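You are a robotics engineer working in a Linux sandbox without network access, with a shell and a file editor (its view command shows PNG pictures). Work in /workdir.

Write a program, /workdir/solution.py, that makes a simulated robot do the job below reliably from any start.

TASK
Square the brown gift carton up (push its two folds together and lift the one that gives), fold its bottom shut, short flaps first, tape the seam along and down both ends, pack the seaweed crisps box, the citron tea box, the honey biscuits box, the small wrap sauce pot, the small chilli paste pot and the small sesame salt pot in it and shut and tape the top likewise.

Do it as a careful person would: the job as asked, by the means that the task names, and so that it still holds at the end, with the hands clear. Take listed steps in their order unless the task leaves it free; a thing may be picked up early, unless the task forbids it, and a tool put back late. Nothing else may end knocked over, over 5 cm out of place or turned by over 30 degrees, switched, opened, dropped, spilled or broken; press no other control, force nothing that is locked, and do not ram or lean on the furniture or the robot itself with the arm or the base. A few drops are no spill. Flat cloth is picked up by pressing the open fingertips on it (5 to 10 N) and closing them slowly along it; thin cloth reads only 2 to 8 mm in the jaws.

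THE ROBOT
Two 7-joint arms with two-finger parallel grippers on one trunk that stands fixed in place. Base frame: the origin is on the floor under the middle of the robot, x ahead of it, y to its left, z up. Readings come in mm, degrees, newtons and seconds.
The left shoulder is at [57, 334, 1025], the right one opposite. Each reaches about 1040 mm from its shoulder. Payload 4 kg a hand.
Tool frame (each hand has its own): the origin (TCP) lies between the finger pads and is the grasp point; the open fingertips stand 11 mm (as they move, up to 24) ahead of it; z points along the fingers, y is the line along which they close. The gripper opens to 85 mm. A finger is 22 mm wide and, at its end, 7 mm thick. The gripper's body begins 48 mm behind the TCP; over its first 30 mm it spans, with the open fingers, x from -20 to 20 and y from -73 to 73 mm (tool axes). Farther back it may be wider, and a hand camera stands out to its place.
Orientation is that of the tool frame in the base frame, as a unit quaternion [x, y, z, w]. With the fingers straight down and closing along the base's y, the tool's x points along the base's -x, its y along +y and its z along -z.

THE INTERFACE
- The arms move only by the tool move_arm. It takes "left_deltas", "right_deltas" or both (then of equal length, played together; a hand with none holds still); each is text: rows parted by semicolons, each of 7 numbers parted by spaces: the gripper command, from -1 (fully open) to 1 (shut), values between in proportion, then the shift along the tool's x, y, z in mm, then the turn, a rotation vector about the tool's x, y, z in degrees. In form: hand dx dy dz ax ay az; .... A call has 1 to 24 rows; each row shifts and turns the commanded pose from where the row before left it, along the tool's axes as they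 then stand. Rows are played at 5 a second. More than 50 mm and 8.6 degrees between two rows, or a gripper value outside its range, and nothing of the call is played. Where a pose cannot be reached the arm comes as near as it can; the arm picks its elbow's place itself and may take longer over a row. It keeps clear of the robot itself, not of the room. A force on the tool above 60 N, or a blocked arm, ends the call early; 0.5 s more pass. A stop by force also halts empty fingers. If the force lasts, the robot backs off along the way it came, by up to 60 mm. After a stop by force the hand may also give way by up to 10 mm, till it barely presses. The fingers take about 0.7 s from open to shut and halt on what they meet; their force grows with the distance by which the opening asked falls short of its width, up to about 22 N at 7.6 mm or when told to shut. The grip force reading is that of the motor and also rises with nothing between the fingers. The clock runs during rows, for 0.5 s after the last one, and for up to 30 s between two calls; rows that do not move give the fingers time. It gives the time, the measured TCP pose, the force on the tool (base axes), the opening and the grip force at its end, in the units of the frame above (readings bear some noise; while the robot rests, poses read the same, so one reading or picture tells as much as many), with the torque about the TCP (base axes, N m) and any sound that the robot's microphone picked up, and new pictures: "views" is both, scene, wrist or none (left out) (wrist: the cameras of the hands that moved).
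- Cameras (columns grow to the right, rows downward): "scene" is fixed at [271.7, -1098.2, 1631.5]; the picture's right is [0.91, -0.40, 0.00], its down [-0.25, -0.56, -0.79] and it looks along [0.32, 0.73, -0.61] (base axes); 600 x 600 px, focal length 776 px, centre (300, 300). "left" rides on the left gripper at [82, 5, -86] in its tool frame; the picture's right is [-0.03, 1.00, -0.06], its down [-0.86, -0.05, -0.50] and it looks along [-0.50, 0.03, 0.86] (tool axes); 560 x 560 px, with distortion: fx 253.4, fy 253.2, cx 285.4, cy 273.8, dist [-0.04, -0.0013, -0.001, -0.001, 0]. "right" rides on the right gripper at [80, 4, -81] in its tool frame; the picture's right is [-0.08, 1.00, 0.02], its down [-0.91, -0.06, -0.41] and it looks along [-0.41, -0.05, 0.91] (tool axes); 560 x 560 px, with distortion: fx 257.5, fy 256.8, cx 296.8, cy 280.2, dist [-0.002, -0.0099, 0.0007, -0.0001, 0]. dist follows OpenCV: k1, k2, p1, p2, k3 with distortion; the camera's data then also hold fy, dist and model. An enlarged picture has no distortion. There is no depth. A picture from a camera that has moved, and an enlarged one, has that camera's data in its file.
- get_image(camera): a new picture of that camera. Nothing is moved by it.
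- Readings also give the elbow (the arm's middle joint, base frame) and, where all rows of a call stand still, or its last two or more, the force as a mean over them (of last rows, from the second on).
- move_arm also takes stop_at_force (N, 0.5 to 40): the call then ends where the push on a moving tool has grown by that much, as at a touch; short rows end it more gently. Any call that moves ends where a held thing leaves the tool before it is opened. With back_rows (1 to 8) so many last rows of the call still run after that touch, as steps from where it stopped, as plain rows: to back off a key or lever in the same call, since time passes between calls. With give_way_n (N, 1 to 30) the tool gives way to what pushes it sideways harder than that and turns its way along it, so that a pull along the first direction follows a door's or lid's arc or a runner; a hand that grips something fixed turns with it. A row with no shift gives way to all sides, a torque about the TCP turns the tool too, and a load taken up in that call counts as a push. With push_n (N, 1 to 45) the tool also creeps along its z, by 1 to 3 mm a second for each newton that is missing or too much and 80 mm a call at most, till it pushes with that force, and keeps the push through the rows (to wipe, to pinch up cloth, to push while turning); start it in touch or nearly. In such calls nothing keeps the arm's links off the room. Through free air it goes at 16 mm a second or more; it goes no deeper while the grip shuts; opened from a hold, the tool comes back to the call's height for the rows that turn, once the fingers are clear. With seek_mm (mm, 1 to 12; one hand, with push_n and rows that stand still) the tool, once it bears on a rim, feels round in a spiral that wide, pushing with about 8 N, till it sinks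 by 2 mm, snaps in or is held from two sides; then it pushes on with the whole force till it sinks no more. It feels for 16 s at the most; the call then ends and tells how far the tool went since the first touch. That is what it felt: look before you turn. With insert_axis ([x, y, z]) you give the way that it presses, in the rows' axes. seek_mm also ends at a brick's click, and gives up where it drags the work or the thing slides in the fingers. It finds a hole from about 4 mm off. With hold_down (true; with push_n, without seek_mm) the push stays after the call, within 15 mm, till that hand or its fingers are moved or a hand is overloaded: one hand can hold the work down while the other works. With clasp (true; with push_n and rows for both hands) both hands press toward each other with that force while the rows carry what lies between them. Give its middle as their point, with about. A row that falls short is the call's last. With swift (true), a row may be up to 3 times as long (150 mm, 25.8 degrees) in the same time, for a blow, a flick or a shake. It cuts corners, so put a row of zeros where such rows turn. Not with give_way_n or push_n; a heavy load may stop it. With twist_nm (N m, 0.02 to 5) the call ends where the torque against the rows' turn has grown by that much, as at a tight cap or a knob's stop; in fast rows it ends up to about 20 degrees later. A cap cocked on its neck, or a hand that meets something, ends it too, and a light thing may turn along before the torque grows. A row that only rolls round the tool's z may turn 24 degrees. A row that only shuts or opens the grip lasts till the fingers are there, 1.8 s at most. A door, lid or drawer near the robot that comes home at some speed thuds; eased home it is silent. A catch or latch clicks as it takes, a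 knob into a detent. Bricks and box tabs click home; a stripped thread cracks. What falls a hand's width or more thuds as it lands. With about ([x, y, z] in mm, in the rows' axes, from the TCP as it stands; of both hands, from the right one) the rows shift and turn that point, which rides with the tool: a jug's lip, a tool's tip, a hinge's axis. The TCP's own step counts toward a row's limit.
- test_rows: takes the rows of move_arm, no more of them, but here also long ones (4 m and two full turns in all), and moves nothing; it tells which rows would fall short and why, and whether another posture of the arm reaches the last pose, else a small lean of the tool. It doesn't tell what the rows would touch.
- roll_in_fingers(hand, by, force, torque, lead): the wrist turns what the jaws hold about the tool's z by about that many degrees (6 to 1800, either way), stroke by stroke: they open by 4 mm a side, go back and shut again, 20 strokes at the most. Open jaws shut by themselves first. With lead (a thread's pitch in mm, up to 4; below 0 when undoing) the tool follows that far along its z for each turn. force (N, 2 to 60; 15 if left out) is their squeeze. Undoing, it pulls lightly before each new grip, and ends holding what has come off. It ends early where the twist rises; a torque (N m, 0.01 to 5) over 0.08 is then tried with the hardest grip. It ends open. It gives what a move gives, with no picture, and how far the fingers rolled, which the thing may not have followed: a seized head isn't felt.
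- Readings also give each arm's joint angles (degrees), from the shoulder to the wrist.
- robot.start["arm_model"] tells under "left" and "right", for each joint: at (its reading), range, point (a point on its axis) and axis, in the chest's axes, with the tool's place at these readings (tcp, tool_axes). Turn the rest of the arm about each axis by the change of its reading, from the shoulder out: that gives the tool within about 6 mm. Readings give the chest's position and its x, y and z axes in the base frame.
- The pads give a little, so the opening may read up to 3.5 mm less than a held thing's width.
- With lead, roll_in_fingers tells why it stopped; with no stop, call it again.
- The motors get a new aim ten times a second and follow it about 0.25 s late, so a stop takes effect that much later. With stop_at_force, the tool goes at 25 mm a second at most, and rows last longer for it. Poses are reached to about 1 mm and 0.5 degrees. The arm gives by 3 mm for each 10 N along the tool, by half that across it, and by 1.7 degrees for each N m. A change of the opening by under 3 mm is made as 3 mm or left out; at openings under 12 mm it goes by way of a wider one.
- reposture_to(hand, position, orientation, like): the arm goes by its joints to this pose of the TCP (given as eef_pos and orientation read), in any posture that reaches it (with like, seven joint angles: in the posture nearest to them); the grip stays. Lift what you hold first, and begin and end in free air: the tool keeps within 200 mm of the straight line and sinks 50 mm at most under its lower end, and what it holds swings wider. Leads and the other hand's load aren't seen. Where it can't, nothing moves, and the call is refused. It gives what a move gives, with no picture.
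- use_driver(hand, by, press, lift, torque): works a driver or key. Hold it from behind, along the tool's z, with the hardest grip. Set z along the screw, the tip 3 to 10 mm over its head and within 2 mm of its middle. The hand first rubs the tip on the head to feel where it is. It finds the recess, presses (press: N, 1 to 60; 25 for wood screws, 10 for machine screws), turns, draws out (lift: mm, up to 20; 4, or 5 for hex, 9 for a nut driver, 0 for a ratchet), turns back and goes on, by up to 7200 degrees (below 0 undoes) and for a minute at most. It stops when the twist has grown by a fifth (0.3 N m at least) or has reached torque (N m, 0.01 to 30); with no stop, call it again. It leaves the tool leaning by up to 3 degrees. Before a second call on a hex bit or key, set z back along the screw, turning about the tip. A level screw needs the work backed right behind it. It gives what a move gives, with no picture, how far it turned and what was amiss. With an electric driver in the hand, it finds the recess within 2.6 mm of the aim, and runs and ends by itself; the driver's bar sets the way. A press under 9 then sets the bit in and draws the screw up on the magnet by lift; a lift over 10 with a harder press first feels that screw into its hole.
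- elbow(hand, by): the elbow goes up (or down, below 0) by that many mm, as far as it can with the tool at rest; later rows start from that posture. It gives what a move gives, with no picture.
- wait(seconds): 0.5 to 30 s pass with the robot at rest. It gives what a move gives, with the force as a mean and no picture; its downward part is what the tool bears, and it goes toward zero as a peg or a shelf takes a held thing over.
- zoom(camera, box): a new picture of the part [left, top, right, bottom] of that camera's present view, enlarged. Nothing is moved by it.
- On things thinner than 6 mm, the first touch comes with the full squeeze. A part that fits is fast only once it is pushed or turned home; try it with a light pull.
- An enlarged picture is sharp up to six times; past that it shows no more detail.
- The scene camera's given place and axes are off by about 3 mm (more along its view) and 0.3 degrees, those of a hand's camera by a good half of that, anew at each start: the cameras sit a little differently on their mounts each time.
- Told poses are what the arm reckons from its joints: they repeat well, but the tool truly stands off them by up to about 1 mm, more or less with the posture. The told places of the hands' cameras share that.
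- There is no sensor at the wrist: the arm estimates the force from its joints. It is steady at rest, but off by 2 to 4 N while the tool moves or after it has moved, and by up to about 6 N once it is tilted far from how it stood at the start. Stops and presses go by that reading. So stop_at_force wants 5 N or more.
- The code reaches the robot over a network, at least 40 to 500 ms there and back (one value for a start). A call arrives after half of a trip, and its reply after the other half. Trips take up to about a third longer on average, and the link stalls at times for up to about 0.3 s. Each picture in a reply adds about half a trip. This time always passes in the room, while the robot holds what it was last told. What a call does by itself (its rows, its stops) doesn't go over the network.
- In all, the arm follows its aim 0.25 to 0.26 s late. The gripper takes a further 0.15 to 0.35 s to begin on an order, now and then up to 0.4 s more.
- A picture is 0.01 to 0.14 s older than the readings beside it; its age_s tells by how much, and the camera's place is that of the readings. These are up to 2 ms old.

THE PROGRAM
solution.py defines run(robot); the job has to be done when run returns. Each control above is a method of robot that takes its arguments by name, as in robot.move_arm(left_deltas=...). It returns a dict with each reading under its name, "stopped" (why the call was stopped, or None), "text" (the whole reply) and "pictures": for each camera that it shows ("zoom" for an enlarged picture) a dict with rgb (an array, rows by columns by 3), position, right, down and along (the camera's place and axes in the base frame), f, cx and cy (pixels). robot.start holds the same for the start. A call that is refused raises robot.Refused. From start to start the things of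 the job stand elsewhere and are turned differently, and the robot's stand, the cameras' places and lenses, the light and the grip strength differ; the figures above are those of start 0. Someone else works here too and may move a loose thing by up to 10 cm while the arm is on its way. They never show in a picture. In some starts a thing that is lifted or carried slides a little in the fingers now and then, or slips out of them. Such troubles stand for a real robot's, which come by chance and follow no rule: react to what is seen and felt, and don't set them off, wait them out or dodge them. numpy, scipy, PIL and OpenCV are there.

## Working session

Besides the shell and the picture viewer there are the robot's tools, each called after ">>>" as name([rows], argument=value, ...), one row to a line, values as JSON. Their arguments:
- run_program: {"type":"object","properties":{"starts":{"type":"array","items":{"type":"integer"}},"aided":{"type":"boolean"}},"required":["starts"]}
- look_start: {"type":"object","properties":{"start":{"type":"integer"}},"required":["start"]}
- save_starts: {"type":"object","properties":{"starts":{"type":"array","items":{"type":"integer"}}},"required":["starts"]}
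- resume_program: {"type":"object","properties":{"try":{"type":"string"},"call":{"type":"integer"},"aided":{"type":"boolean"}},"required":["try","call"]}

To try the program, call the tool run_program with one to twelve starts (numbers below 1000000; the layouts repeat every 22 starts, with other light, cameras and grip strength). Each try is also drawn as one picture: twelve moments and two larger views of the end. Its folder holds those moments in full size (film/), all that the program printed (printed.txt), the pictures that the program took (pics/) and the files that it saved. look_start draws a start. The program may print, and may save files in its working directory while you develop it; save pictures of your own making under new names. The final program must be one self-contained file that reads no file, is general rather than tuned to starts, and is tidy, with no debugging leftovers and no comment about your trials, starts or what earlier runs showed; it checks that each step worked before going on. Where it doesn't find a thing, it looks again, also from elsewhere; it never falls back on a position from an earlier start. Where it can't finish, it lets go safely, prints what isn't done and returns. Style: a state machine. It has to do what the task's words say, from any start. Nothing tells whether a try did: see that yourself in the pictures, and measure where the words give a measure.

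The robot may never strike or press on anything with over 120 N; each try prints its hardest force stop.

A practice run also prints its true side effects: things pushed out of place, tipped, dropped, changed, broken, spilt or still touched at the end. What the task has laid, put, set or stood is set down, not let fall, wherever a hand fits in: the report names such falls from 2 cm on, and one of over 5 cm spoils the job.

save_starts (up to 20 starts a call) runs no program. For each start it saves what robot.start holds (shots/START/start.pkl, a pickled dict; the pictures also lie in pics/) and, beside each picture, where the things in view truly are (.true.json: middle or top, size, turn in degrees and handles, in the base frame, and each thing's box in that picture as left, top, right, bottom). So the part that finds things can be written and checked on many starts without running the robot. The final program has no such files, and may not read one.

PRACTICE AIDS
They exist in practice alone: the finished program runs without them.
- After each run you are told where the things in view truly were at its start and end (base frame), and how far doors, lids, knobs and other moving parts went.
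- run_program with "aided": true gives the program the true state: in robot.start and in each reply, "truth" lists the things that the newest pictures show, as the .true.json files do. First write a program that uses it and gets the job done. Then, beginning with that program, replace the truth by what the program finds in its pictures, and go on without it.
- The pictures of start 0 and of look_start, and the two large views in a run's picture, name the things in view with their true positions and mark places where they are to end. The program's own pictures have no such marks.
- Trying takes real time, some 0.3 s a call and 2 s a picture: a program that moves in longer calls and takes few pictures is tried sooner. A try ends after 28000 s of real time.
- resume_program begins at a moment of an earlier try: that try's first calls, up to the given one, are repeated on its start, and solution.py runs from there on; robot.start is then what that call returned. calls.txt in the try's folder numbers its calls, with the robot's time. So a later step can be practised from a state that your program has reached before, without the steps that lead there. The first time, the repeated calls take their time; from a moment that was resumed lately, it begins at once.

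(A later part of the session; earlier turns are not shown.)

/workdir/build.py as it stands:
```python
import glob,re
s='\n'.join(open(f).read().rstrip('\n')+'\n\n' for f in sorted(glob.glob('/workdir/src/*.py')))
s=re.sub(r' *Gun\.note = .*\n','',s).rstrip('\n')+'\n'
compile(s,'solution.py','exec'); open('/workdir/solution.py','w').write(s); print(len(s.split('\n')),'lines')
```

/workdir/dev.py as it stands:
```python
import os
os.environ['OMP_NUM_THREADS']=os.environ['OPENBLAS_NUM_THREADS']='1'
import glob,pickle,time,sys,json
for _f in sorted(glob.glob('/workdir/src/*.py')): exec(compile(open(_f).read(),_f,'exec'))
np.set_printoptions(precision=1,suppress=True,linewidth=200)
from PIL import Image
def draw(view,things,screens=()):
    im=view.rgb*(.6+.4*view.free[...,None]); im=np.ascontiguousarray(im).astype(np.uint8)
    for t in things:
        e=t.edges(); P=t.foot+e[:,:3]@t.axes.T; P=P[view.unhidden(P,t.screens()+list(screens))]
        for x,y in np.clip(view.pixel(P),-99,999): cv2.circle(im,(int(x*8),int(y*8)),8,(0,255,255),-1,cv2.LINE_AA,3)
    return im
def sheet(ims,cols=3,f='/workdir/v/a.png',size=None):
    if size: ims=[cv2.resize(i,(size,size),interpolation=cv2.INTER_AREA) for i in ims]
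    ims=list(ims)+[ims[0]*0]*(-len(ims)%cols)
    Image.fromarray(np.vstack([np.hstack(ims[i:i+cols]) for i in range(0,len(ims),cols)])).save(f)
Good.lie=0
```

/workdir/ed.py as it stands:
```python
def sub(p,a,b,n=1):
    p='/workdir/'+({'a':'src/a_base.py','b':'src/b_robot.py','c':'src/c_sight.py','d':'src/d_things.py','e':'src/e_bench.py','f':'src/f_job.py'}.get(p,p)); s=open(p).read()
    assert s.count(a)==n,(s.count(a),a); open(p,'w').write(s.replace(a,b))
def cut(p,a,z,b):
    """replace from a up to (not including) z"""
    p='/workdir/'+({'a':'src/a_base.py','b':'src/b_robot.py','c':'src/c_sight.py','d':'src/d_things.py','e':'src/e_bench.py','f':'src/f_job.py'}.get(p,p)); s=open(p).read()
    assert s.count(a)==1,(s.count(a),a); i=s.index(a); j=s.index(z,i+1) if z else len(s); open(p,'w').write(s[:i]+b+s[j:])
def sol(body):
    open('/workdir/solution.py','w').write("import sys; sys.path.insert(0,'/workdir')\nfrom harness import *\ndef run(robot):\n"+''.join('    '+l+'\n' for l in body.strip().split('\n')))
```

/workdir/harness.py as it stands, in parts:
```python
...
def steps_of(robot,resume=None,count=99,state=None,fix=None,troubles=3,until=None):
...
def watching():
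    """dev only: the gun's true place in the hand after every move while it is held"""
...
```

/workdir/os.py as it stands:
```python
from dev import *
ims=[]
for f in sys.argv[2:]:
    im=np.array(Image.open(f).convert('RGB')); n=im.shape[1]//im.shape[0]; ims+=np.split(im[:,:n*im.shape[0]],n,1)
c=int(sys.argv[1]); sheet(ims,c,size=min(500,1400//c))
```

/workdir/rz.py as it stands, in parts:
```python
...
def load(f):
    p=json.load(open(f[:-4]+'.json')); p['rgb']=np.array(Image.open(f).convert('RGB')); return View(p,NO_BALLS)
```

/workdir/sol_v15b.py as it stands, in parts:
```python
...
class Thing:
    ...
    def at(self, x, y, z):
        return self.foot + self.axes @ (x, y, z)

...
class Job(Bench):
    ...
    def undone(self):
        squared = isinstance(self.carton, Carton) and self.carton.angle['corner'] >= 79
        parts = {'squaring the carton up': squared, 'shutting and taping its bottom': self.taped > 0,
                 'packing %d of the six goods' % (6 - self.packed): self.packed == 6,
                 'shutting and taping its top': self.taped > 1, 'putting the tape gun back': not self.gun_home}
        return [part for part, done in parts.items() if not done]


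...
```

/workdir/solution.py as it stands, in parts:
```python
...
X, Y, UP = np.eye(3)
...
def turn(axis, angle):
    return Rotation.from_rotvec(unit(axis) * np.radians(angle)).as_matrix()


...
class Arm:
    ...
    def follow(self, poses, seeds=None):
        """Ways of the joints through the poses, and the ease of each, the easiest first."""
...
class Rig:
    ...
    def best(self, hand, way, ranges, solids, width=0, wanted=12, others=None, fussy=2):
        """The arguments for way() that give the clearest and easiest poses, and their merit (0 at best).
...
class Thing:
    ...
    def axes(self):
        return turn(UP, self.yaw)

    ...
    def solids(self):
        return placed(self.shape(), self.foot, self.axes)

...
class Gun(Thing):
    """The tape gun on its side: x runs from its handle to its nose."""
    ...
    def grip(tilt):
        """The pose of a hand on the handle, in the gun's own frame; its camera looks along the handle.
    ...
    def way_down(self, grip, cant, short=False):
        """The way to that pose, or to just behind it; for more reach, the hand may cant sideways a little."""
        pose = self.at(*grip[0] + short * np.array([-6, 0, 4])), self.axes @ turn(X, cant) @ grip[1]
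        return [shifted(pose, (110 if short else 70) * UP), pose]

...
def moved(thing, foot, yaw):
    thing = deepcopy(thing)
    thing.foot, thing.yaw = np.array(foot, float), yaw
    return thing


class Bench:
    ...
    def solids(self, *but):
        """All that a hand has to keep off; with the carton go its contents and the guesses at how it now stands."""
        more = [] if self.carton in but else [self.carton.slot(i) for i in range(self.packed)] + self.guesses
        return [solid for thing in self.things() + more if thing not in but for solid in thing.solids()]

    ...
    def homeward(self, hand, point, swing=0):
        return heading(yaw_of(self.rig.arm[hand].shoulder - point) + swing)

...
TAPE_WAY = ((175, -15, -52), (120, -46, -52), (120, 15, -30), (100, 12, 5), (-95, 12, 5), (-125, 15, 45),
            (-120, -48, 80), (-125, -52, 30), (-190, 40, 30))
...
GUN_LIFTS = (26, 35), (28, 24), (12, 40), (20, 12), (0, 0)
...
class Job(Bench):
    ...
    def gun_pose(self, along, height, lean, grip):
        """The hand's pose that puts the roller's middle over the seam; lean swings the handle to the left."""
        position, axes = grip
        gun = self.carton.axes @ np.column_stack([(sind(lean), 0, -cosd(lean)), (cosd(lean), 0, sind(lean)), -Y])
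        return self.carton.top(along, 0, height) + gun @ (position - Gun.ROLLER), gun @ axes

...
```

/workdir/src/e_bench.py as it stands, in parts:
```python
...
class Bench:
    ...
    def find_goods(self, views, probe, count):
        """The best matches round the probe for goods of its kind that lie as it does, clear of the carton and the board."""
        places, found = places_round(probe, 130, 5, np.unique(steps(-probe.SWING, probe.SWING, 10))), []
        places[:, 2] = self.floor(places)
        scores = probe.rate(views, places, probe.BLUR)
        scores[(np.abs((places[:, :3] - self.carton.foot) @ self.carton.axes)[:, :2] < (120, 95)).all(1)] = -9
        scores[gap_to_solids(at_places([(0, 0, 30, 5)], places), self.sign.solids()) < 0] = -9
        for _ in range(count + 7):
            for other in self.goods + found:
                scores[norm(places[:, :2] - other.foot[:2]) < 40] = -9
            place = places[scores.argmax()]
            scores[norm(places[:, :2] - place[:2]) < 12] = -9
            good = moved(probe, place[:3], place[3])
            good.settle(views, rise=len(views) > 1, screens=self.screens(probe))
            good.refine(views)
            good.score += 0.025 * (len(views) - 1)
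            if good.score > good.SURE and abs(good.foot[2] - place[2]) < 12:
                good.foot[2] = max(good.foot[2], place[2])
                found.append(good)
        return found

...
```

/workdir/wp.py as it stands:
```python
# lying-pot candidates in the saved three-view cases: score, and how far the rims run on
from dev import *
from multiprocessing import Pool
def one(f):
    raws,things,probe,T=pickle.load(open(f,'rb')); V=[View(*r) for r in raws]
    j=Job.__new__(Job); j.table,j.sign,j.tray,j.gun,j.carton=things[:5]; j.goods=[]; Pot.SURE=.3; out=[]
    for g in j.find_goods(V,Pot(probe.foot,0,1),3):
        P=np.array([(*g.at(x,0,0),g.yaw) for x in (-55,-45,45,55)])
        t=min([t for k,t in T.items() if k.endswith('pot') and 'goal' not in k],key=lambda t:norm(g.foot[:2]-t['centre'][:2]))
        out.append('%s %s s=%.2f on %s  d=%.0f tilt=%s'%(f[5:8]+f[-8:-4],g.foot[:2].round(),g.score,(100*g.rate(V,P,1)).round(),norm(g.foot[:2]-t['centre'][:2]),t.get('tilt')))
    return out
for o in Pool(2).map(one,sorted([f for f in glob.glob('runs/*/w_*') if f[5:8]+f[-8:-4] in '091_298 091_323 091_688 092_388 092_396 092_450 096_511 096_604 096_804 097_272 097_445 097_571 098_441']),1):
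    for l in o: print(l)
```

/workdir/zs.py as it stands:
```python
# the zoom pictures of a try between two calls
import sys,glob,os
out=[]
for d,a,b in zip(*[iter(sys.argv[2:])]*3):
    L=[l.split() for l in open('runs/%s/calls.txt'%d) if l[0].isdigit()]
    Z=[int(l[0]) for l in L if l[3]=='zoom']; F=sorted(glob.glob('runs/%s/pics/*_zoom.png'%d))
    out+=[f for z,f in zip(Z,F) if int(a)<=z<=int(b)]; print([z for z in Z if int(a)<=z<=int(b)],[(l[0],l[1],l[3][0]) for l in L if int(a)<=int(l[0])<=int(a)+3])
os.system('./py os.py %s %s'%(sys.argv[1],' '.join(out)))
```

```bash
cd /workdir && cat > e2.py <<'E'
from ed import *
cut('e','''        scores[(np.abs((places[:, :3] - self.carton.foot)''','''        for _ in range(count + 7)''','''        for thing, back, half in ((self.carton, 0, (120, 95)), (self.sign, 300, (230, 300))):
            scores[(np.abs((places[:, :3] - thing.at(0, back, 0)) @ thing.axes)[:, :2] < half).all(1)] = -9
''')
sub('e','clear of the carton and the board."""','not in the carton or behind the board."""')
E
python3 e2.py && python3 build.py && ./py wp.py; ls -d runs/*start161; ls runs/*start161/ck_* | tr '\n' ' ' | sed 's#runs/##g; s#_start161/ck##g; s#.pkl##g'; cat runs/108_start161/printed.txt; sed -n 1,135p src/b_robot.py
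```

```text
2172 lines
091_298 [ 617. -140.] s=0.44 on [-4. -3.  0.  3.]  d=2 tilt=88
091_688 [ 617. -140.] s=0.43 on [-4. -2.  0.  2.]  d=2 tilt=88
092_388 [ 686. -147.] s=0.49 on [-1. -2. -5. -2.]  d=2 tilt=88
092_388 [706. -70.] s=0.37 on [-6. -7.  1. -2.]  d=77 tilt=0
096_511 [853. 506.] s=0.33 on [-2.  2. 17. 18.]  d=680 tilt=0
096_511 [937. 417.] s=0.31 on [-6. -3.  5.  8.]  d=634 tilt=0
096_604 [763. 346.] s=0.35 on [ 8.  7.  2. -0.]  d=500 tilt=0
097_272 [567.  79.] s=0.55 on [ 1. -2. -2. -2.]  d=1 tilt=88
097_445 [577.  69.] s=0.34 on [ 4.  8.  2. -6.]  d=146 tilt=0
097_571 [853. 505.] s=0.31 on [-1.  3. 18. 18.]  d=612 tilt=0
098_441 [576.  70.] s=0.37 on [ 3.  6.  2. -5.]  d=148 tilt=0
runs/103_start161
runs/104_start161
runs/105_start161
runs/106_start161
runs/107_start161
runs/108_start161
104_000 104_011 104_025 104_031 104_051 104_058 104_073 104_080 104_095 104_102 104_113 104_138 104_148 104_155 Trouble in take_gun: a pose was out of reach
Trouble in tape: the tape gun has turned too far in the fingers
Trouble in tape: the tape gun has turned too far in the fingers
Trouble in tape: the tape gun has turned too far in the fingers
Trouble in tape: the tape gun has turned too far in the fingers
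The carton is packed, shut and taped.
# ---------------------------------------------------------------- the robot

EYE = np.array([81, 4, -83])
NO_BALLS = np.empty((0, 4))
WORST_MERIT = -70


def fingertip(width):
    """How far the fingertips stand ahead of the TCP at this opening."""
    return np.sqrt(57.15 ** 2 - (width / 2 - 5) ** 2) - 32.6


def touching(point, axes, push, width=0):
    """The pose in which the fingertips, centred on the point, reach just as far as it along the push."""
    lead = 11 * abs(axes[:, 0] @ push) + (width / 2 + 7) * abs(axes[:, 1] @ push)
    return point - lead * push - fingertip(width) * axes[:, 2], axes


def hand_balls(width):
    """Balls that fill the gripper, its camera and the wrist, in the tool frame."""
    pad, tip = width / 2, fingertip(width)
    knuckle, joint = np.array([pad + 25, tip - 50]), np.array([55 + pad / 6, -63 - 0.565 * pad])
    half = [(x, pad + 3.5, tip - 3.5, 3.5) for x in (-7.5, 7.5)]
    half += [(x, pad + 6.5, tip - back, 6.5) for x in (-4.5, 4.5) for back in (12, 22, 32)]
    half += [(x, *place, 8) for x in (-7, 7) for place in np.linspace(knuckle, joint, 4)]
    half += [(0, pad + 14, tip - 44, 11), (0, 18, -68, 20), (0, 35, -85, 20), (45, 20, -156, 28)]
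    half += [(-41, 8, -94, 13), (-41, 8, -112, 13)]
    middle = [(0, 0, -108, 38), (85, 0, -101, 22), (62, 0, -132, 18), (58, 0, -156, 24)]
    middle += [(0, 0, -back, 47) for back in (150, 190, 230, 270)]
    return np.array(half + [(x, -y, z, r) for x, y, z, r in half] + middle, float)


class Arm:
    """Kinematics of one arm; postures are rows of joint angles in radians."""

    def __init__(self, model, chest):
        self.rest = np.radians(model['at'])
        self.low, self.high = np.radians(model['range']).T
        self.low[:3], self.high[[0, 2]] = np.radians([-130, -30, -140]), np.radians([130, 140])
        self.points, self.tcp = np.array(model['point']) + chest, np.array(model['tcp']) + chest
        self.axes, self.shoulder = unit(model['axis']), self.points[1]
        self.tool = Rotation.from_matrix(np.array(model['tool_axes']).T).as_matrix()
        self.cross = np.array([np.cross(np.eye(3), axis) for axis in self.axes])

    def stretch(self, pose):
        """By how much the wrist would lie beyond the arm's reach."""
        return norm(pose[0] - 310 * pose[1][..., 2] - self.shoulder) - 728

    def forward(self, postures):
        """Tool positions, tool rotations, joint places and joint axes."""
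        change = (np.atleast_2d(postures) - self.rest)[..., None, None]
        spins = np.eye(3) + np.sin(change) * self.cross + (1 - np.cos(change)) * (self.cross @ self.cross)
        rotation, offset = np.tile(np.eye(3), (len(change), 1, 1)), 0.0
        places, axes = np.empty((2, len(change), 7, 3))
        for i in range(7):
            places[:, i], axes[:, i] = rotation @ self.points[i] + offset, rotation @ self.axes[i]
            rotation = rotation @ spins[:, i]
            offset = places[:, i] - rotation @ self.points[i]
        return rotation @ self.tcp + offset, rotation @ self.tool, places, axes

    def solve(self, postures, pose, rounds):
        """Draw the postures to the pose; gives them and how far each falls short."""
        for left in range(rounds, -1, -1):
            tool, rotation, places, axes = self.forward(postures)
            spin = Rotation.from_matrix(pose[1] @ rotation.transpose(0, 2, 1)).as_rotvec()
            error = np.hstack([(pose[0] - tool) / 300, spin])
            if not left or norm(error).max() < 1e-3:
                return postures, 300 * norm(error)
            jacobian = np.concatenate([np.cross(axes, tool[:, None] - places) / 300, axes], 2)
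            damped = jacobian.transpose(0, 2, 1) @ jacobian + 2e-3 * np.eye(6)
            move = (jacobian @ np.linalg.solve(damped, error[..., None]))[..., 0]
            postures = postures + move * np.minimum(1, 0.5 / (np.abs(move).max(1, keepdims=True) + 1e-9))

    def ease(self, postures, short, flipped=False):
        """Degrees to spare before a joint's end, a stretched elbow, a locked wrist or a low elbow."""
        spare = np.degrees(np.minimum(postures - self.low, self.high - postures)).min(1)
        elbow_height = self.forward(postures)[2][:, 3, 2] - self.shoulder[2]
        bends = np.degrees(np.abs(postures))
        wrist = np.hypot(np.where(flipped, 0, bends[:, 5]), 0.25 * (bends[:, 4] - 90))
        elbow = np.maximum(bends[:, 3] - 15, bends[:, 3] / 20)
        spare = np.min([spare, elbow, wrist + 3, (elbow_height + 40) / 6], 0)
        return np.where(short < 3, np.minimum(spare, 30), -50 - short)

    def follow(self, poses, seeds=None):
        """Ways of the joints through the poses, and the ease of each, the easiest first."""
        if seeds is None:
            seeds = np.random.default_rng(0).uniform([-1.5, .2, -1.5, .5, -3, -2, -3], [1.5, 1.4, 1.5, 2.2, 3, 2, 3], (90, 7))
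        postures, short = self.solve(np.atleast_2d(seeds), poses[0], 35)
        postures = (postures + np.pi) % (2 * np.pi) - np.pi
        ease = self.ease(postures, short)
        keep = np.argsort(-ease)[:max(1, (ease > 0).sum())]
        ways, ease = [postures[keep]], ease[keep]
        for pose in fill_in([poses], 50, 14)[0]:
            postures, short = self.solve(ways[-1], pose, 5)
            ways.append(postures)
            ease = np.minimum(ease, self.ease(postures, short, postures[:, 5] * ways[-2][:, 5] < 0))
        order = np.argsort(-ease)
        return np.stack(ways, 1)[order], ease[order]

    def detours(self, ways):
        """By how much the tool's path along each way is longer than the straight line."""
        tool = self.forward(ways.reshape(-1, 7))[0].reshape(*ways.shape[:-1], 3)
        return norm(np.diff(tool, axis=-2)).sum(-1) - norm(tool[..., -1, :] - tool[..., 0, :])

    def effort(self, starts, goals):
        """How awkward a carry between postures is: the widest turn of a joint, and how far the tool heels over midway."""
        ways = np.linspace(starts, goals, 7)
        lean = np.arccos(np.clip(-self.forward(ways.reshape(-1, 7))[1][:, 2, 2], -1, 1)).reshape(ways.shape[:-1])
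        return np.abs(goals - starts).max(-1) + 4 * (lean.max(0) - lean[[0, -1]].max(0))

    def balls(self, postures, hand):
        """Balls that fill the arm and the hand at each posture."""
        tool, rotation, places, _ = self.forward(postures)
        links = np.concatenate([np.linspace(places[:, a], places[:, b], 7, axis=1) for a, b in ((1, 3), (3, 5))], 1)
        links = np.concatenate([links, np.full(links.shape[:2] + (1,), 56.0)], 2)
        return np.concatenate([links, carried(hand, tool, rotation)], 1)


class Rig:
    """The two arms: what they were told, what they read, and how they get about."""

    def __init__(self, robot):
        self.robot, self.start, self.reading = robot, robot.start, dict(robot.start)
        chest = np.array(robot.start['chest position'])
        self.arm = {h: Arm(robot.start['arm_model'][h], chest) for h in HANDS}
        self.trunk = block(chest - 500 * UP, (300, 900, 960))
        self.aim = {h: self.pose(h) for h in HANDS}
        self.opening = {h: self.width(h) for h in HANDS}
        self.load = dict.fromkeys(HANDS, NO_BALLS)
        self.random = np.random.default_rng(0)

    def call(self, name, **arguments):
        reply = getattr(self.robot, name)(**arguments)
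        self.reading.update(reply)
        return reply
```

```bash
cd /workdir && python3 zs.py 8 108_start161 95 330; tail -1 runs/108_start161/calls.txt; grep -n "plan\|grip\|  G " runs/104_start161/log.txt | head -30
```

```text
[98, 102, 107, 108, 116, 117, 141, 161, 163, 166, 169, 171, 173, 175, 177, 179, 181, 183, 193, 201, 252, 255, 257, 259, 266, 267, 276, 280, 287, 288, 297, 301, 303, 309, 318, 324, 328] [('95', '263.2', 'm'), ('96', '264.9', 'm'), ('97', '269.2', 'r'), ('98', '269.4', 'z')]
816 2035.7 s reposture_to
26:   grip [-36.8 -16.5 30.6] tilt 27 cant 0 lag [1. -0.2 4.6] w 21.8
27:  G 146 grasped [0.4 1.1 29.] [-93.4 -15.8 29.3] th0.2 19.7
28:  G 148 move down [0.01, 0.0, -1.0] [2.3 0.6 26.2] [-91.4 -16.7 32.7] th3.9 19.8
30:  G 150 repo down [-0.19, 0.79, -0.58] [4.9 0.7 17.5] [-84.6 -16.8 46.] th17.6 19.2
31:  G 152 repo down [0.56, 0.83, -0.05] [4.5 0.7 17.7] [-84.8 -16.9 46.1] th17.6 20.3
32:  G 154 repo down [0.61, 0.79, -0.0] [5. 0.6 17.5] [-84.7 -17. 46.5] th17.9 19.7
33:   155 grip [-2.2 0.7 0.8 0. 7.4 0.6] s=0.10 true [5. 0.6 18.5] 17.4
34:FAILED 155 Trouble('the tape gun has turned too far in the fingers') tape:455 sg:123 seen_grip:97
```

View /workdir/v/a.png

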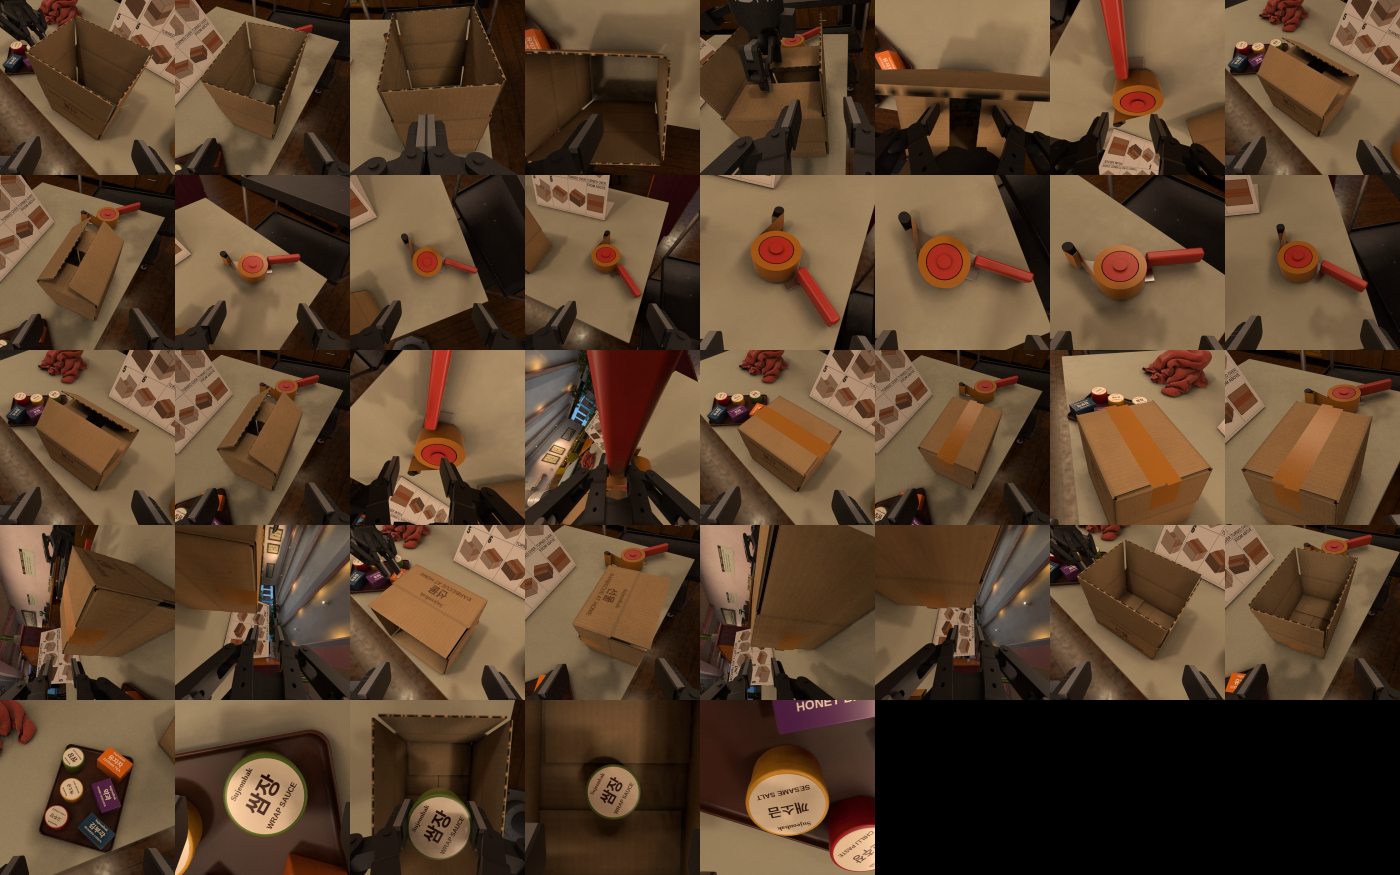

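```bash
cd /workdir && python3 zs.py 10 108_start161 490 770; awk '$1>=488 && $1<=530' runs/108_start161/calls.txt | cut -c1-40 | tr '\n' ';'; sed -n 136,216p src/b_robot.py; sed -n 297,411p src/b_robot.py
```

```text
[507, 515, 530, 533, 536, 538, 540, 542, 544, 546, 549, 551, 553, 559, 560, 569, 572, 582, 590, 604, 606, 609, 611, 613, 615, 617, 619, 622, 624, 626, 636, 644, 659, 661, 664, 666, 668, 671, 673, 675, 678, 680, 682, 692, 700, 715, 717, 720, 722, 724, 726, 728, 731, 733, 735, 737, 747, 755] [('490', '1160.5', 'r'), ('491', '1161.7', 'r'), ('492', '1167.2', 'm'), ('493', '1169.6', 'm')]
488 1157.0 s move_arm;489 1159.0 s move_arm;490 1160.5 s reposture_to;491 1161.7 s reposture_to;492 1167.2 s move_arm;493 1169.6 s move_arm;494 1170.7 s move_arm;495 1171.8 s move_arm;496 1173.0 s move_arm;497 1175.5 s move_arm;498 1177.2 s move_arm;499 1185.3 s reposture_to;500 1187.1 s reposture_to;501 1192.1 s move_arm;502 1193.2 s move_arm;503 1194.3 s move_arm;504 1195.7 s move_arm;505 1197.8 s move_arm;506 1204.0 s reposture_to;507 1204.1 s zoom;508 1209.6 s move_arm;509 1210.9 s move_arm;510 1212.7 s move_arm;511 1214.0 s move_arm;512 1216.2 s move_arm;513 1219.3 s reposture_to;514 1222.9 s reposture_to;515 1223.1 s zoom;516 1226.6 s move_arm;517 1232.2 s reposture_to;518 1234.5 s reposture_to;519 1241.2 s reposture_to;520 1244.5 s reposture_to;521 1248.2 s reposture_to;522 1251.2 s move_arm;523 1252.5 s move_arm;524 1254.2 s move_arm;525 1256.7 s move_arm;526 1259.5 s move_arm;527 1261.0 s move_arm;528 1265.0 s reposture_to;529 1269.8 s reposture_to;530 1269.9 s zoom;
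    def pose(self, hand):
        rotation = Rotation.from_quat(self.reading[hand + '_orientation']).as_matrix()
        return np.array(self.reading[hand + '_eef_pos'], float), rotation

    def posture(self, hand):
        return np.radians(self.reading[hand + '_joint angles'])

    def width(self, hand):
        return float(np.clip(self.reading[hand + '_width'], 0, 85))

    def force(self, hand):
        return np.array(self.reading[hand + '_wrist_force'], float)

    def lag(self, hand, point=np.zeros(3)):
        """How far a point of the tool is held back from its aim: a fine measure of contact."""
        (position, axes), (aim, aim_axes) = self.pose(hand), self.aim[hand]
        return position + axes @ point - aim - aim_axes @ point

    def hand(self, hand):
        return np.vstack([hand_balls(self.width(hand)), self.load[hand]])

    def balls(self, hand):
        return self.arm[hand].balls(self.posture(hand), self.hand(hand))[0]

    def swept(self, hand, poses, seeds=None):
        """Balls that fill the arm all along the poses."""
        way = self.arm[hand].follow(poses, seeds)[0][0]
        picks = np.unique(np.linspace(0, len(way) - 1, 6).astype(int))
        return self.arm[hand].balls(way[picks], self.hand(hand)).reshape(-1, 4)

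    def move(self, paths, step=25, twist=7, rest=0, stop_at_force=None):
        """Lead the hands through their lists of poses, by at most step and twist a row.

        With stop_at_force it tells whether the move ended at a touch; any other early end is a Trouble.
        """
        filled = fill_in([[self.aim[h]] + list(path) for h, path in paths.items()], step, twist)
        paths = {hand: path + path[-1:] * rest for hand, path in zip(paths, filled)}
        while any(paths.values()):
            arguments = {hand + '_deltas': self.rows(hand, path[:24]) for hand, path in paths.items()}
            reply = self.call('move_arm', **arguments, **({'stop_at_force': stop_at_force} if stop_at_force else {}))
            why, played = reply['stopped'] or ('out of reach' in reply['text'] and 'a pose was out of reach'), 24
            if why:
                touched, aims = 'as was asked' in why, dict(self.aim)
                self.aim.update({h: self.pose(h) for h in (paths if touched else HANDS)})
                if touched:
                    return True
                self.heed(why, [h for h in HANDS if h + ' hand' in why])
                played, count = int(re.search(r'\d+|$', why).group() or 24), max(map(len, paths.values()))
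                paths = {hand: paths.get(hand, [aims[hand]] * count) for hand in HANDS}
                played = min(played, count - 1)
            paths = {hand: path[played:] for hand, path in paths.items()}
        return False

    def heed(self, why, hands):
        """Raise a stop as a Trouble, unless fingers that only rested on something have lost touch with it."""
        if 'held thing' not in why:
            raise Trouble(why)
        for hand in hands:
            if len(self.load[hand]):
                self.load[hand] = NO_BALLS
                raise Trouble('the %s hand has lost what it held' % hand)

    def rows(self, hand, poses):
        """The text that leads the hand's aim through the poses."""
        changes = map(pose_change, [self.aim[hand]] + poses, poses)
        self.aim[hand] = poses[-1]
        return ';'.join(' '.join('%.4f' % value for value in (1 - self.opening[hand] / 42.5, *shift, *spin)) for shift, spin in changes)

    def go(self, hand, *poses, **options):
        return self.move({hand: poses}, **options)

    def shift(self, hand, offset, **options):
        return self.go(hand, shifted(self.aim[hand], offset), **options)

    def touch(self, hand, offset, force=7):
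        """Feel along the offset; gives the pose at the touch."""
        if not self.shift(hand, offset, step=2.5, stop_at_force=force):
            raise Trouble('the %s hand felt nothing where it should have' % hand)
        return self.pose(hand)

    def way_to(self, hand, poses, solids, others, then):
        """A way to the first pose, in a posture from which the arm can go through the others, and then on to more."""
        arm, now, plans = self.arm[hand], self.posture(hand), []
        ways, ease = arm.follow(poses)
        ways, ease = ways[ease > 0], ease[ease > 0]
        others = self.balls(OTHER[hand]) if others is None else others
        if len(ways):
            room = np.array([gap_to_balls(arm.balls(way[::2], NO_BALLS), others).min() for way in ways])
            elbow = np.array([arm.forward(way)[2][:, 3, 2].min() for way in ways])
            merit = np.minimum(ease, 22) + np.minimum(room, 70) / 2 + elbow / 40 - np.abs(ways[:, 0, 4])
            merit -= 8 * arm.effort(now, ways[:, 0]) if len(self.load[hand]) else 2.5 * np.abs(ways[:, 0] - now).max(1)
            if then:
                later, ease = arm.follow(then)
                merit += (np.minimum(ease, 22) - 12 * arm.effort(ways[:, :1], later[:, 0])).max(1)
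            for margin, i in product((30, 12), np.argsort(-merit)[:9:3]):
                way = self.free_way(hand, now, ways[i, 0], solids, margin)
                if way is not None:
                    detour = arm.detours(way) / (20 if len(self.load[hand]) else 60)
                    plans.append((merit[i] + margin / 3 - detour, way))
                    if detour < 16:
                        break
        if not plans:
            raise Trouble('the %s hand finds no free way to its work' % hand)
        return max(plans, key=lambda plan: plan[0])[1]

    def free_way(self, hand, start, goal, solids, margin):
        """Postures that lead from start to goal and keep the margin, except close to either end."""
        arm, ends = self.arm[hand], np.array([start, goal])
        room_at_ends = self.room(hand, ends, solids)

        def leg(a, b):
            return np.linspace(a, b, 3 + int(np.abs(a - b).max() / 0.06))

        def clear(postures):
            needed = (room_at_ends[:, None] - 3 + 2 * margin * np.abs(postures[:, None] - ends).max(2)).min(2)
            return (self.room(hand, postures, solids) >= np.minimum(needed, margin)).all(0)

        shares, spread = np.resize((0.5, 0.5, 0.1, 0.9), 120)[:, None], np.linspace(0, 1, 120)[:, None]
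        vias = start + shares * (goal - start) + 0.7 * spread * self.random.normal(size=(120, 7))
        over_the_line = np.hstack([1 - shares, shares]) @ arm.forward(ends)[0] + self.random.uniform(0, 200, (120, 1)) * UP
        vias = np.vstack([vias, arm.solve(vias, (over_the_line, arm.forward(vias)[1]), 4)[0]])
        vias = np.clip(vias, arm.low + 0.1, arm.high - 0.1)
        ways = np.hstack([np.linspace(start, vias, 6, axis=1), np.linspace(vias, goal, 6, axis=1)])
        vias = vias[np.argsort(arm.detours(ways) + 100 * norm(np.diff(ways, axis=1)).sum(1) + 150 * (np.arange(240) > 0))]
        firsts, lasts = [], []
        for via in vias[clear(vias)][:120]:
            first, last = clear(leg(start, via)).all(), clear(leg(via, goal)).all()
            if first and last:
                return np.vstack([leg(start, via)[:-1], leg(via, goal)])
            firsts, lasts = firsts + [via] * int(first), lasts + [via] * int(last)
        for a, b in product(firsts[:6], lasts[:6]):
            if clear(leg(a, b)).all():
                return np.vstack([leg(start, a)[:-1], leg(a, b)[:-1], leg(b, goal)])
        return None

    def travel(self, hand, way, pose):
        """Go along a way of the joints to the pose, and tell whether the arm kept to it; a refused piece is halved."""
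        tool, rotation = self.arm[hand].forward(way)[:2]
        tool[-1], rotation[-1] = pose
        here, stops = 0, list(self.waypoints(way, tool))
        while stops:
            i = stops[0]
            try:
                reply = self.call('reposture_to', hand=hand, position=tool[i].tolist(), like=np.degrees(way[i]).tolist(),
                                  orientation=Rotation.from_matrix(rotation[i]).as_quat().tolist())
                self.aim[hand] = self.pose(hand) if reply['stopped'] else (tool[i], rotation[i])
                if reply['stopped']:
                    self.heed(reply['stopped'], [hand])
                    continue
            except self.robot.Refused:
                if i - here > 3:
                    stops.insert(0, (here + i) // 2)
                    continue
                self.go(hand, *zip(tool[here + 1:i + 1], rotation[here + 1:i + 1]))
            here = stops.pop(0)
            if np.abs(self.posture(hand) - way[here]).max() > 0.2:
                return False
        return True

    def swivel(self, hand):
        """Swing the elbow a little to the left; the tool stays where it is."""
        now = self.posture(hand)
        swung = self.arm[hand].solve(now + 0.5 * np.eye(7)[2:3], self.aim[hand], 10)[0]
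        self.travel(hand, np.vstack([now, swung]), self.aim[hand])

    @staticmethod
    def waypoints(way, tool):
        """Cut a way into pieces that are straight for the joints and nearly so for the tool."""
        first = 0
        for i in range(2, len(way)):
            bend = np.abs(np.linspace(way[first], way[i], i + 1 - first) - way[first:i + 1]).max()
            stray = norm(np.linspace(tool[first], tool[i], i + 1 - first) - tool[first:i + 1]).max()
            sag = min(tool[first, 2], tool[i, 2]) - tool[first:i + 1, 2].min()
            if bend > 0.01 or stray > 140 or sag > 30:
                first = i - 1
                yield first
        yield len(way) - 1

    def view(self, hand, centre=None, radius=0, masked=True):
        """A picture from the hand's camera, enlarged to what lies within the radius of the centre."""
        lens = self.start['pictures'][hand]
        box = [0, 0, *lens['rgb'].shape[1::-1]]
        if centre is not None:
            position, axes = self.pose(hand)
            start = Rotation.from_quat(self.start[hand + '_orientation']).as_matrix()
            ray = start @ axes.T @ (centre - position) + self.start[hand + '_eef_pos'] - lens['position']
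            depth = max(ray @ lens['along'], 1)
            half = int(np.clip(lens['f'] * radius * norm(ray) / depth ** 2, 50, box[2] / 2))
            spot = lens['f'] * np.array([ray @ lens['right'], ray @ lens['down']]) / depth + (lens['cx'], lens['cy'])
            column, row = np.clip(spot, half, box[2] - half).astype(int).tolist()
            box = [column - half, row - half, column + half, row + half]
        picture = self.call('zoom', camera=hand, box=box)['pictures']['zoom']
        return View(picture, np.vstack([self.balls(h) for h in HANDS]) if masked else NO_BALLS)
```

View /workdir/v/a.png

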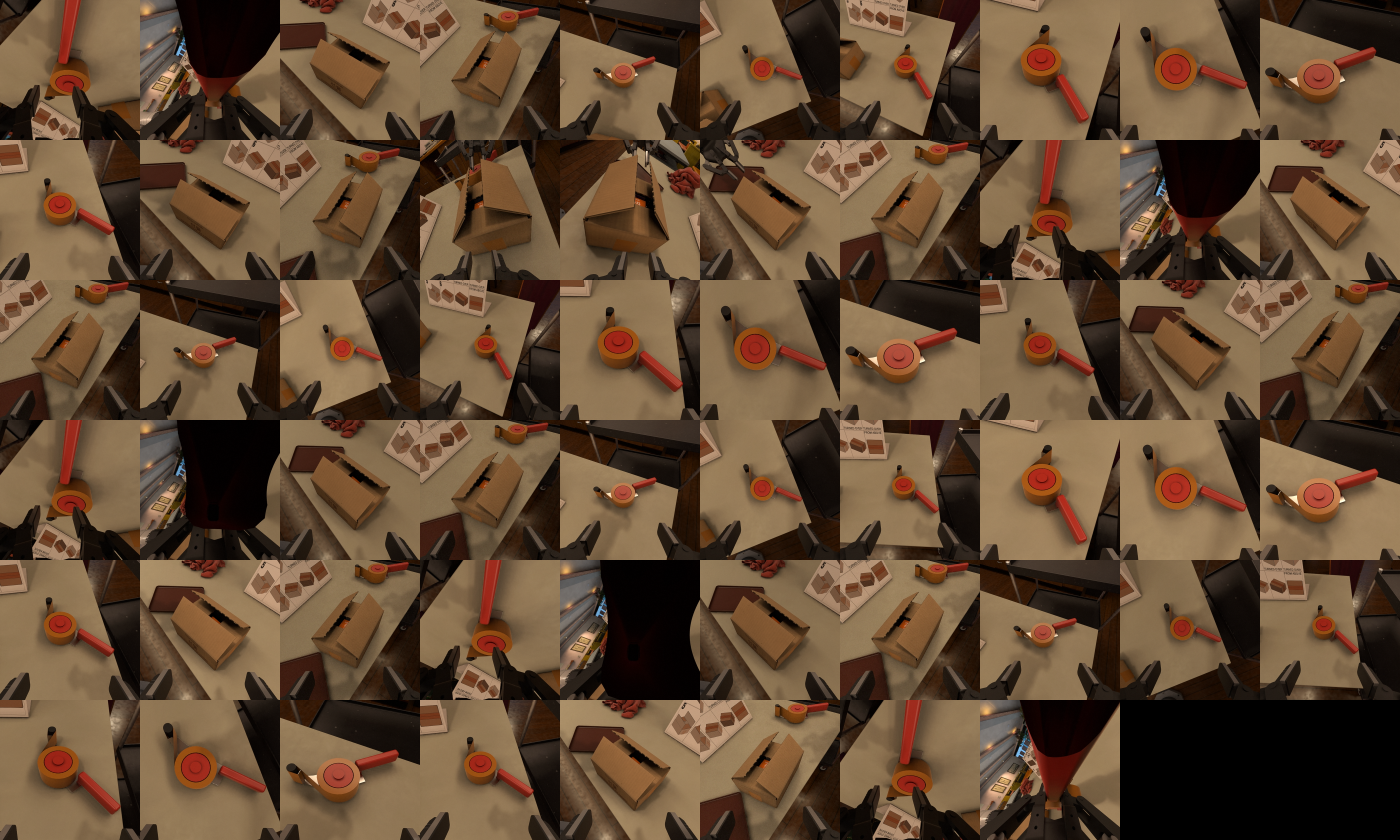

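```bash
cd /workdir && cat > t3.py <<'E'
from dev import *
job,state=pickle.load(open('runs/104_start161/ck_138.pkl','rb')); print(state,job.gun.foot,job.gun.yaw); rig=job.rig; arm=rig.arm['right']; g0=job.gun
for nearer in (0,6,12,18):
  job.gun=gun=moved(g0,g0.foot+nearer*job.homeward('right',g0.foot),g0.yaw); solids=job.solids(gun,job.table); print('nearer',nearer)
  for tilt in (17,22,27):
    taping=lambda t:[job.gun_pose(*s,Gun.grip(t)) for s in TAPE_WAY]
    out=[round(rig.best('right',taping,((tilt+d,),),solids,22)[1],1) for d in (0,9)]; s=''
    for cant in (0,-5,-10):
        m=rig.best('right',gun.way_down,((Gun.grip(tilt),),(cant,)),solids,50,fussy=6)[1]
        ways,ease=arm.follow(gun.way_down(Gun.grip(tilt),cant)); q=ways[0][-1]; start=gun.way_down(Gun.grip(tilt),cant)[1]; L=[]
        for rear,heel in GUN_LIFTS:
            pose=start[0]+75*UP,gun.axes@turn(Y,-rear)@turn(X,-heel)@gun.axes.T@start[1]; L.append(int(arm.follow([start,pose],q)[1][0]))
        s+=' | c%d m%.0f e%.0f %s'%(cant,m,ease[0],L)
    print(' ',tilt,*out,s)
E
./py t3.py; cat runs/10[56]_start161/solution.py | grep -v import; grep -h "grip\|  G \|FAIL" runs/10[56]_start161/log.txt | cut -c1-130 | head -70
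```

```text
take_gun [ 682.6 -729.1  739.3] 35.65798833554459
nearer 0
  17 0 0  | c0 m-15 e3 [-1, 3, -4, 6, 2] | c-5 m0 e21 [5, 22, 0, 22, 20] | c-10 m0 e30 [17, 16, 19, 30, 30]
  22 0 -4.6  | c0 m-9 e9 [13, 13, 13, 13, 8] | c-5 m0 e24 [23, 23, 23, 23, 23] | c-10 m0 e30 [16, 16, 18, 30, 30]
  27 0 0  | c0 m-5 e13 [13, 13, 13, 13, 12] | c-5 m0 e26 [26, 26, 26, 26, 25] | c-10 m0 e30 [8, 18, 16, 30, 30]
nearer 6
  17 0 0  | c0 m-9 e9 [13, 13, 13, 13, 8] | c-5 m0 e24 [25, 25, 25, 25, 23] | c-10 m0 e30 [18, 17, 19, 30, 30]
  22 0 -4.6  | c0 m-5 e13 [16, 16, 16, 16, 12] | c-5 m0 e26 [26, 26, 26, 26, 26] | c-10 m0 e30 [16, 16, 18, 30, 30]
  27 0 0  | c0 m-1 e17 [16, 16, 16, 16, 16] | c-5 m0 e28 [-10, 13, -20, 28, 27] | c-10 m0 e30 [8, 18, 16, 30, 30]
nearer 12
  17 0 0  | c0 m-5 e13 [14, 14, 14, 14, 12] | c-5 m0 e27 [26, 26, 26, 26, 26] | c-10 m0 e30 [18, 17, 19, 30, 30]
  22 0 -4.6  | c0 m-1 e17 [17, 17, 17, 17, 16] | c-5 m0 e29 [-9, 15, -19, 28, 28] | c-10 m0 e30 [16, 16, 18, 30, 30]
  27 0 0  | c0 m0 e20 [21, 21, 21, 21, 19] | c-5 m0 e30 [-41, 14, -4, 30, 29] | c-10 m0 e30 [8, 17, 17, 30, 30]
nearer 18
  17 0 0  | c0 m-1 e17 [16, 16, 16, 16, 16] | c-5 m0 e29 [29, 29, 29, 29, 28] | c-10 m0 e30 [18, 17, 19, 30, 30]
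  22 0 -4.6  | c0 m0 e20 [20, 20, 20, 20, 19] | c-5 m0 e30 [17, 22, 19, 30, 29] | c-10 m0 e30 [16, 16, 18, 30, 30]
  27 0 0  | c0 m0 e23 [22, 22, 22, 22, 22] | c-5 m0 e30 [15, 25, 17, 30, 30] | c-10 m0 e30 [8, 17, 17, 30, 30]
def run(robot):
    job,state=restore(robot,'104_start161',148); rig=job.rig
    for i in range(2):
        rig.call('wait',seconds=4); gunshot(job,'wait')
    poses=[job.gun_pose(*stage,job.grip) for stage in TAPE_WAY]
    way=rig.way_to('right',poses,job.solids(),NO_BALLS,None)
    tool,rot=rig.arm['right'].forward(way)[:2]
    for i in range(1,len(way),6):
        rig.go('right',*zip(tool[i:i+6],rot[i:i+6]),step=10,twist=3)
        R=rig.pose('right')[1]@job.grip[1].T
        gunshot(job,'down %s %s %s'%((-R[2]).round(2).tolist(),np.degrees(rig.posture('right')).round(),np.degrees(way[i:i+6][-1]).round()))
def run(robot):
    job,state=restore(robot,'104_start161',138); rig=job.rig
    home=deepcopy(job.gun)
    for tilt,rear,heel,step in ((27,28,25,15),(27,30,0,15),(27,0,40,15),(27,28,25,25),(22,0,0,10),(17,0,0,10)):
      try:
        log('VARIANT',tilt,rear,heel,step)
        poses=[job.gun_pose(*stage,Gun.grip(tilt)) for stage in TAPE_WAY]
        job.grasp_gun(Gun.grip(tilt),poses); G=job.gun.axes; p,A=rig.aim['right']
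        rig.go('right',(p+80*UP,G@turn(Y,-rear)@turn(X,-heel)@G.T@A),step=step,twist=8.4 if step>20 else 6); gunshot(job,'lifted')
        rig.call('wait',seconds=8); gunshot(job,'waited')
        job.reach('right',poses,alone=False,others=NO_BALLS); gunshot(job,'there')
        job.gun_home=deepcopy(home); job.stow_gun()
        job.gun=job.locate([job.gun],('right',))
      except Trouble as e: log('T',e)
  G 150 wait [4.5 1.6 17.9] [-84.2 -16.3 45.7] th17.4 19.8
  G 152 wait [4.5 1.5 17.8] [-84.2 -16.4 45.7] th17.5 19.7
  G 154 down [-0.17, 0.15, -0.97] [-45. 78. 34. 10. -71. 95. -75.] [-47. 79. 22. 7. -60. 95. -76.] [4.2 0.9 17.6] [-85. -16.4 45.5
  G 156 down [-0.28, 0.37, -0.89] [-45. 75. 28. 13. -75. 99. -57.] [-47. 75. 4. 14. -53. 96. -57.] [4.7 0.6 17.9] [-84.7 -16.5 46.
  G 158 down [-0.28, 0.63, -0.73] [-43. 70. 21. 22. -78. 101. -35.] [-48. 71. -13. 20. -45. 96. -38.] [4.6 0.9 18.4] [-83.9 -16.9 
  G 160 down [-0.16, 0.82, -0.55] [-42. 67. 17. 31. -79. 101. -13.] [-53. 70. -30. 30. -37. 90. -19.] [4.4 1. 17.9] [-84.2 -16.1 4
  G 162 down [0.01, 0.91, -0.42] [-44. 65. 18. 48. -83. 92. 13.] [-64. 72. -44. 47. -28. 70. -1.] [4.7 0.4 17.6] [-83.9 -16.3 45.1
  G 164 down [0.29, 0.92, -0.25] [-46. 60. 17. 65. -87. 84. 42.] [-76. 73. -58. 63. -19. 51. 17.] [5.3 2.1 16.9] [-84.8 -15.2 45.4
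  G 166 down [0.61, 0.79, -0.01] [-47. 53. 17. 82. -95. 80. 76.] [-87. 75. -73. 80. -10. 32. 35.] [4.2 -0.1 16.8] [-84.9 -17. 45.9
  G 147 lifted [0.8 0.8 27.3] [-92.1 -16.1 32.4] th3.1 20.3
  G 149 waited [1.3 1.7 27.] [-91.8 -16.2 32.6] th3.5 19.6
  G 153 there [1.1 0.6 26.] [-92.2 -16.4 33.] th4.3 19.7
  G 175 lifted [0.8 1.3 27.9] [-93.1 -16.6 30.9] th1.8 19.9
  G 177 waited [0.9 1.4 28.3] [-93. -16.6 31.2] th1.8 19.9
  G 181 there [4.1 1. 18.6] [-84.9 -17. 44.5] th16.2 19.7
  G 203 lifted [1.4 1.2 25.8] [-91.1 -17.3 34.6] th5.5 20.0
  G 205 waited [1.5 1.1 26.] [-91.1 -17.1 35.] th5.5 19.7
  G 209 there [2.2 0.5 25.8] [-91.1 -17.2 34.6] th5.4 19.9
  G 231 lifted [0.8 0.8 26.9] [-92.8 -16.5 33.3] th3.9 19.4
  G 233 waited [1.4 0.5 26.5] [-91.6 -17.1 33.7] th4.4 19.5
  G 237 there [0.8 -0.3 26.2] [-92.6 -17.6 34.6] th5.2 19.9
  G 258 lifted [4. 1.2 15.6] [-82.5 -16.1 48.5] th20.8 19.2
  G 260 waited [5. 1.1 13.8] [-81.7 -15.4 50.] th22.6 19.4
  G 264 there [3.9 0.9 13.7] [-81.3 -16.3 50.1] th23.1 20.0
  G 284 lifted [2.9 1.8 21.7] [-88. -15.7 40.8] th11.8 19.4
  G 286 waited [4.8 1.2 10.3] [-78.3 -16.1 54.] th27.7 19.7
  G 289 there [5. 0.6 10.1] [-78.5 -16.9 52.8] th27.1 19.5
```

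```bash
cd /workdir && python3 -c "
from ed import *
sol('''
if robot.start['right_eef_pos'][0]==pickle.load(open('/workdir/runs/104_start161/ck_000.pkl','rb'))[0].rig.start['right_eef_pos'][0]: watching()
j=steps_of(robot,troubles=4); print(j.undone())
''')"
```

```text
(no output)
```

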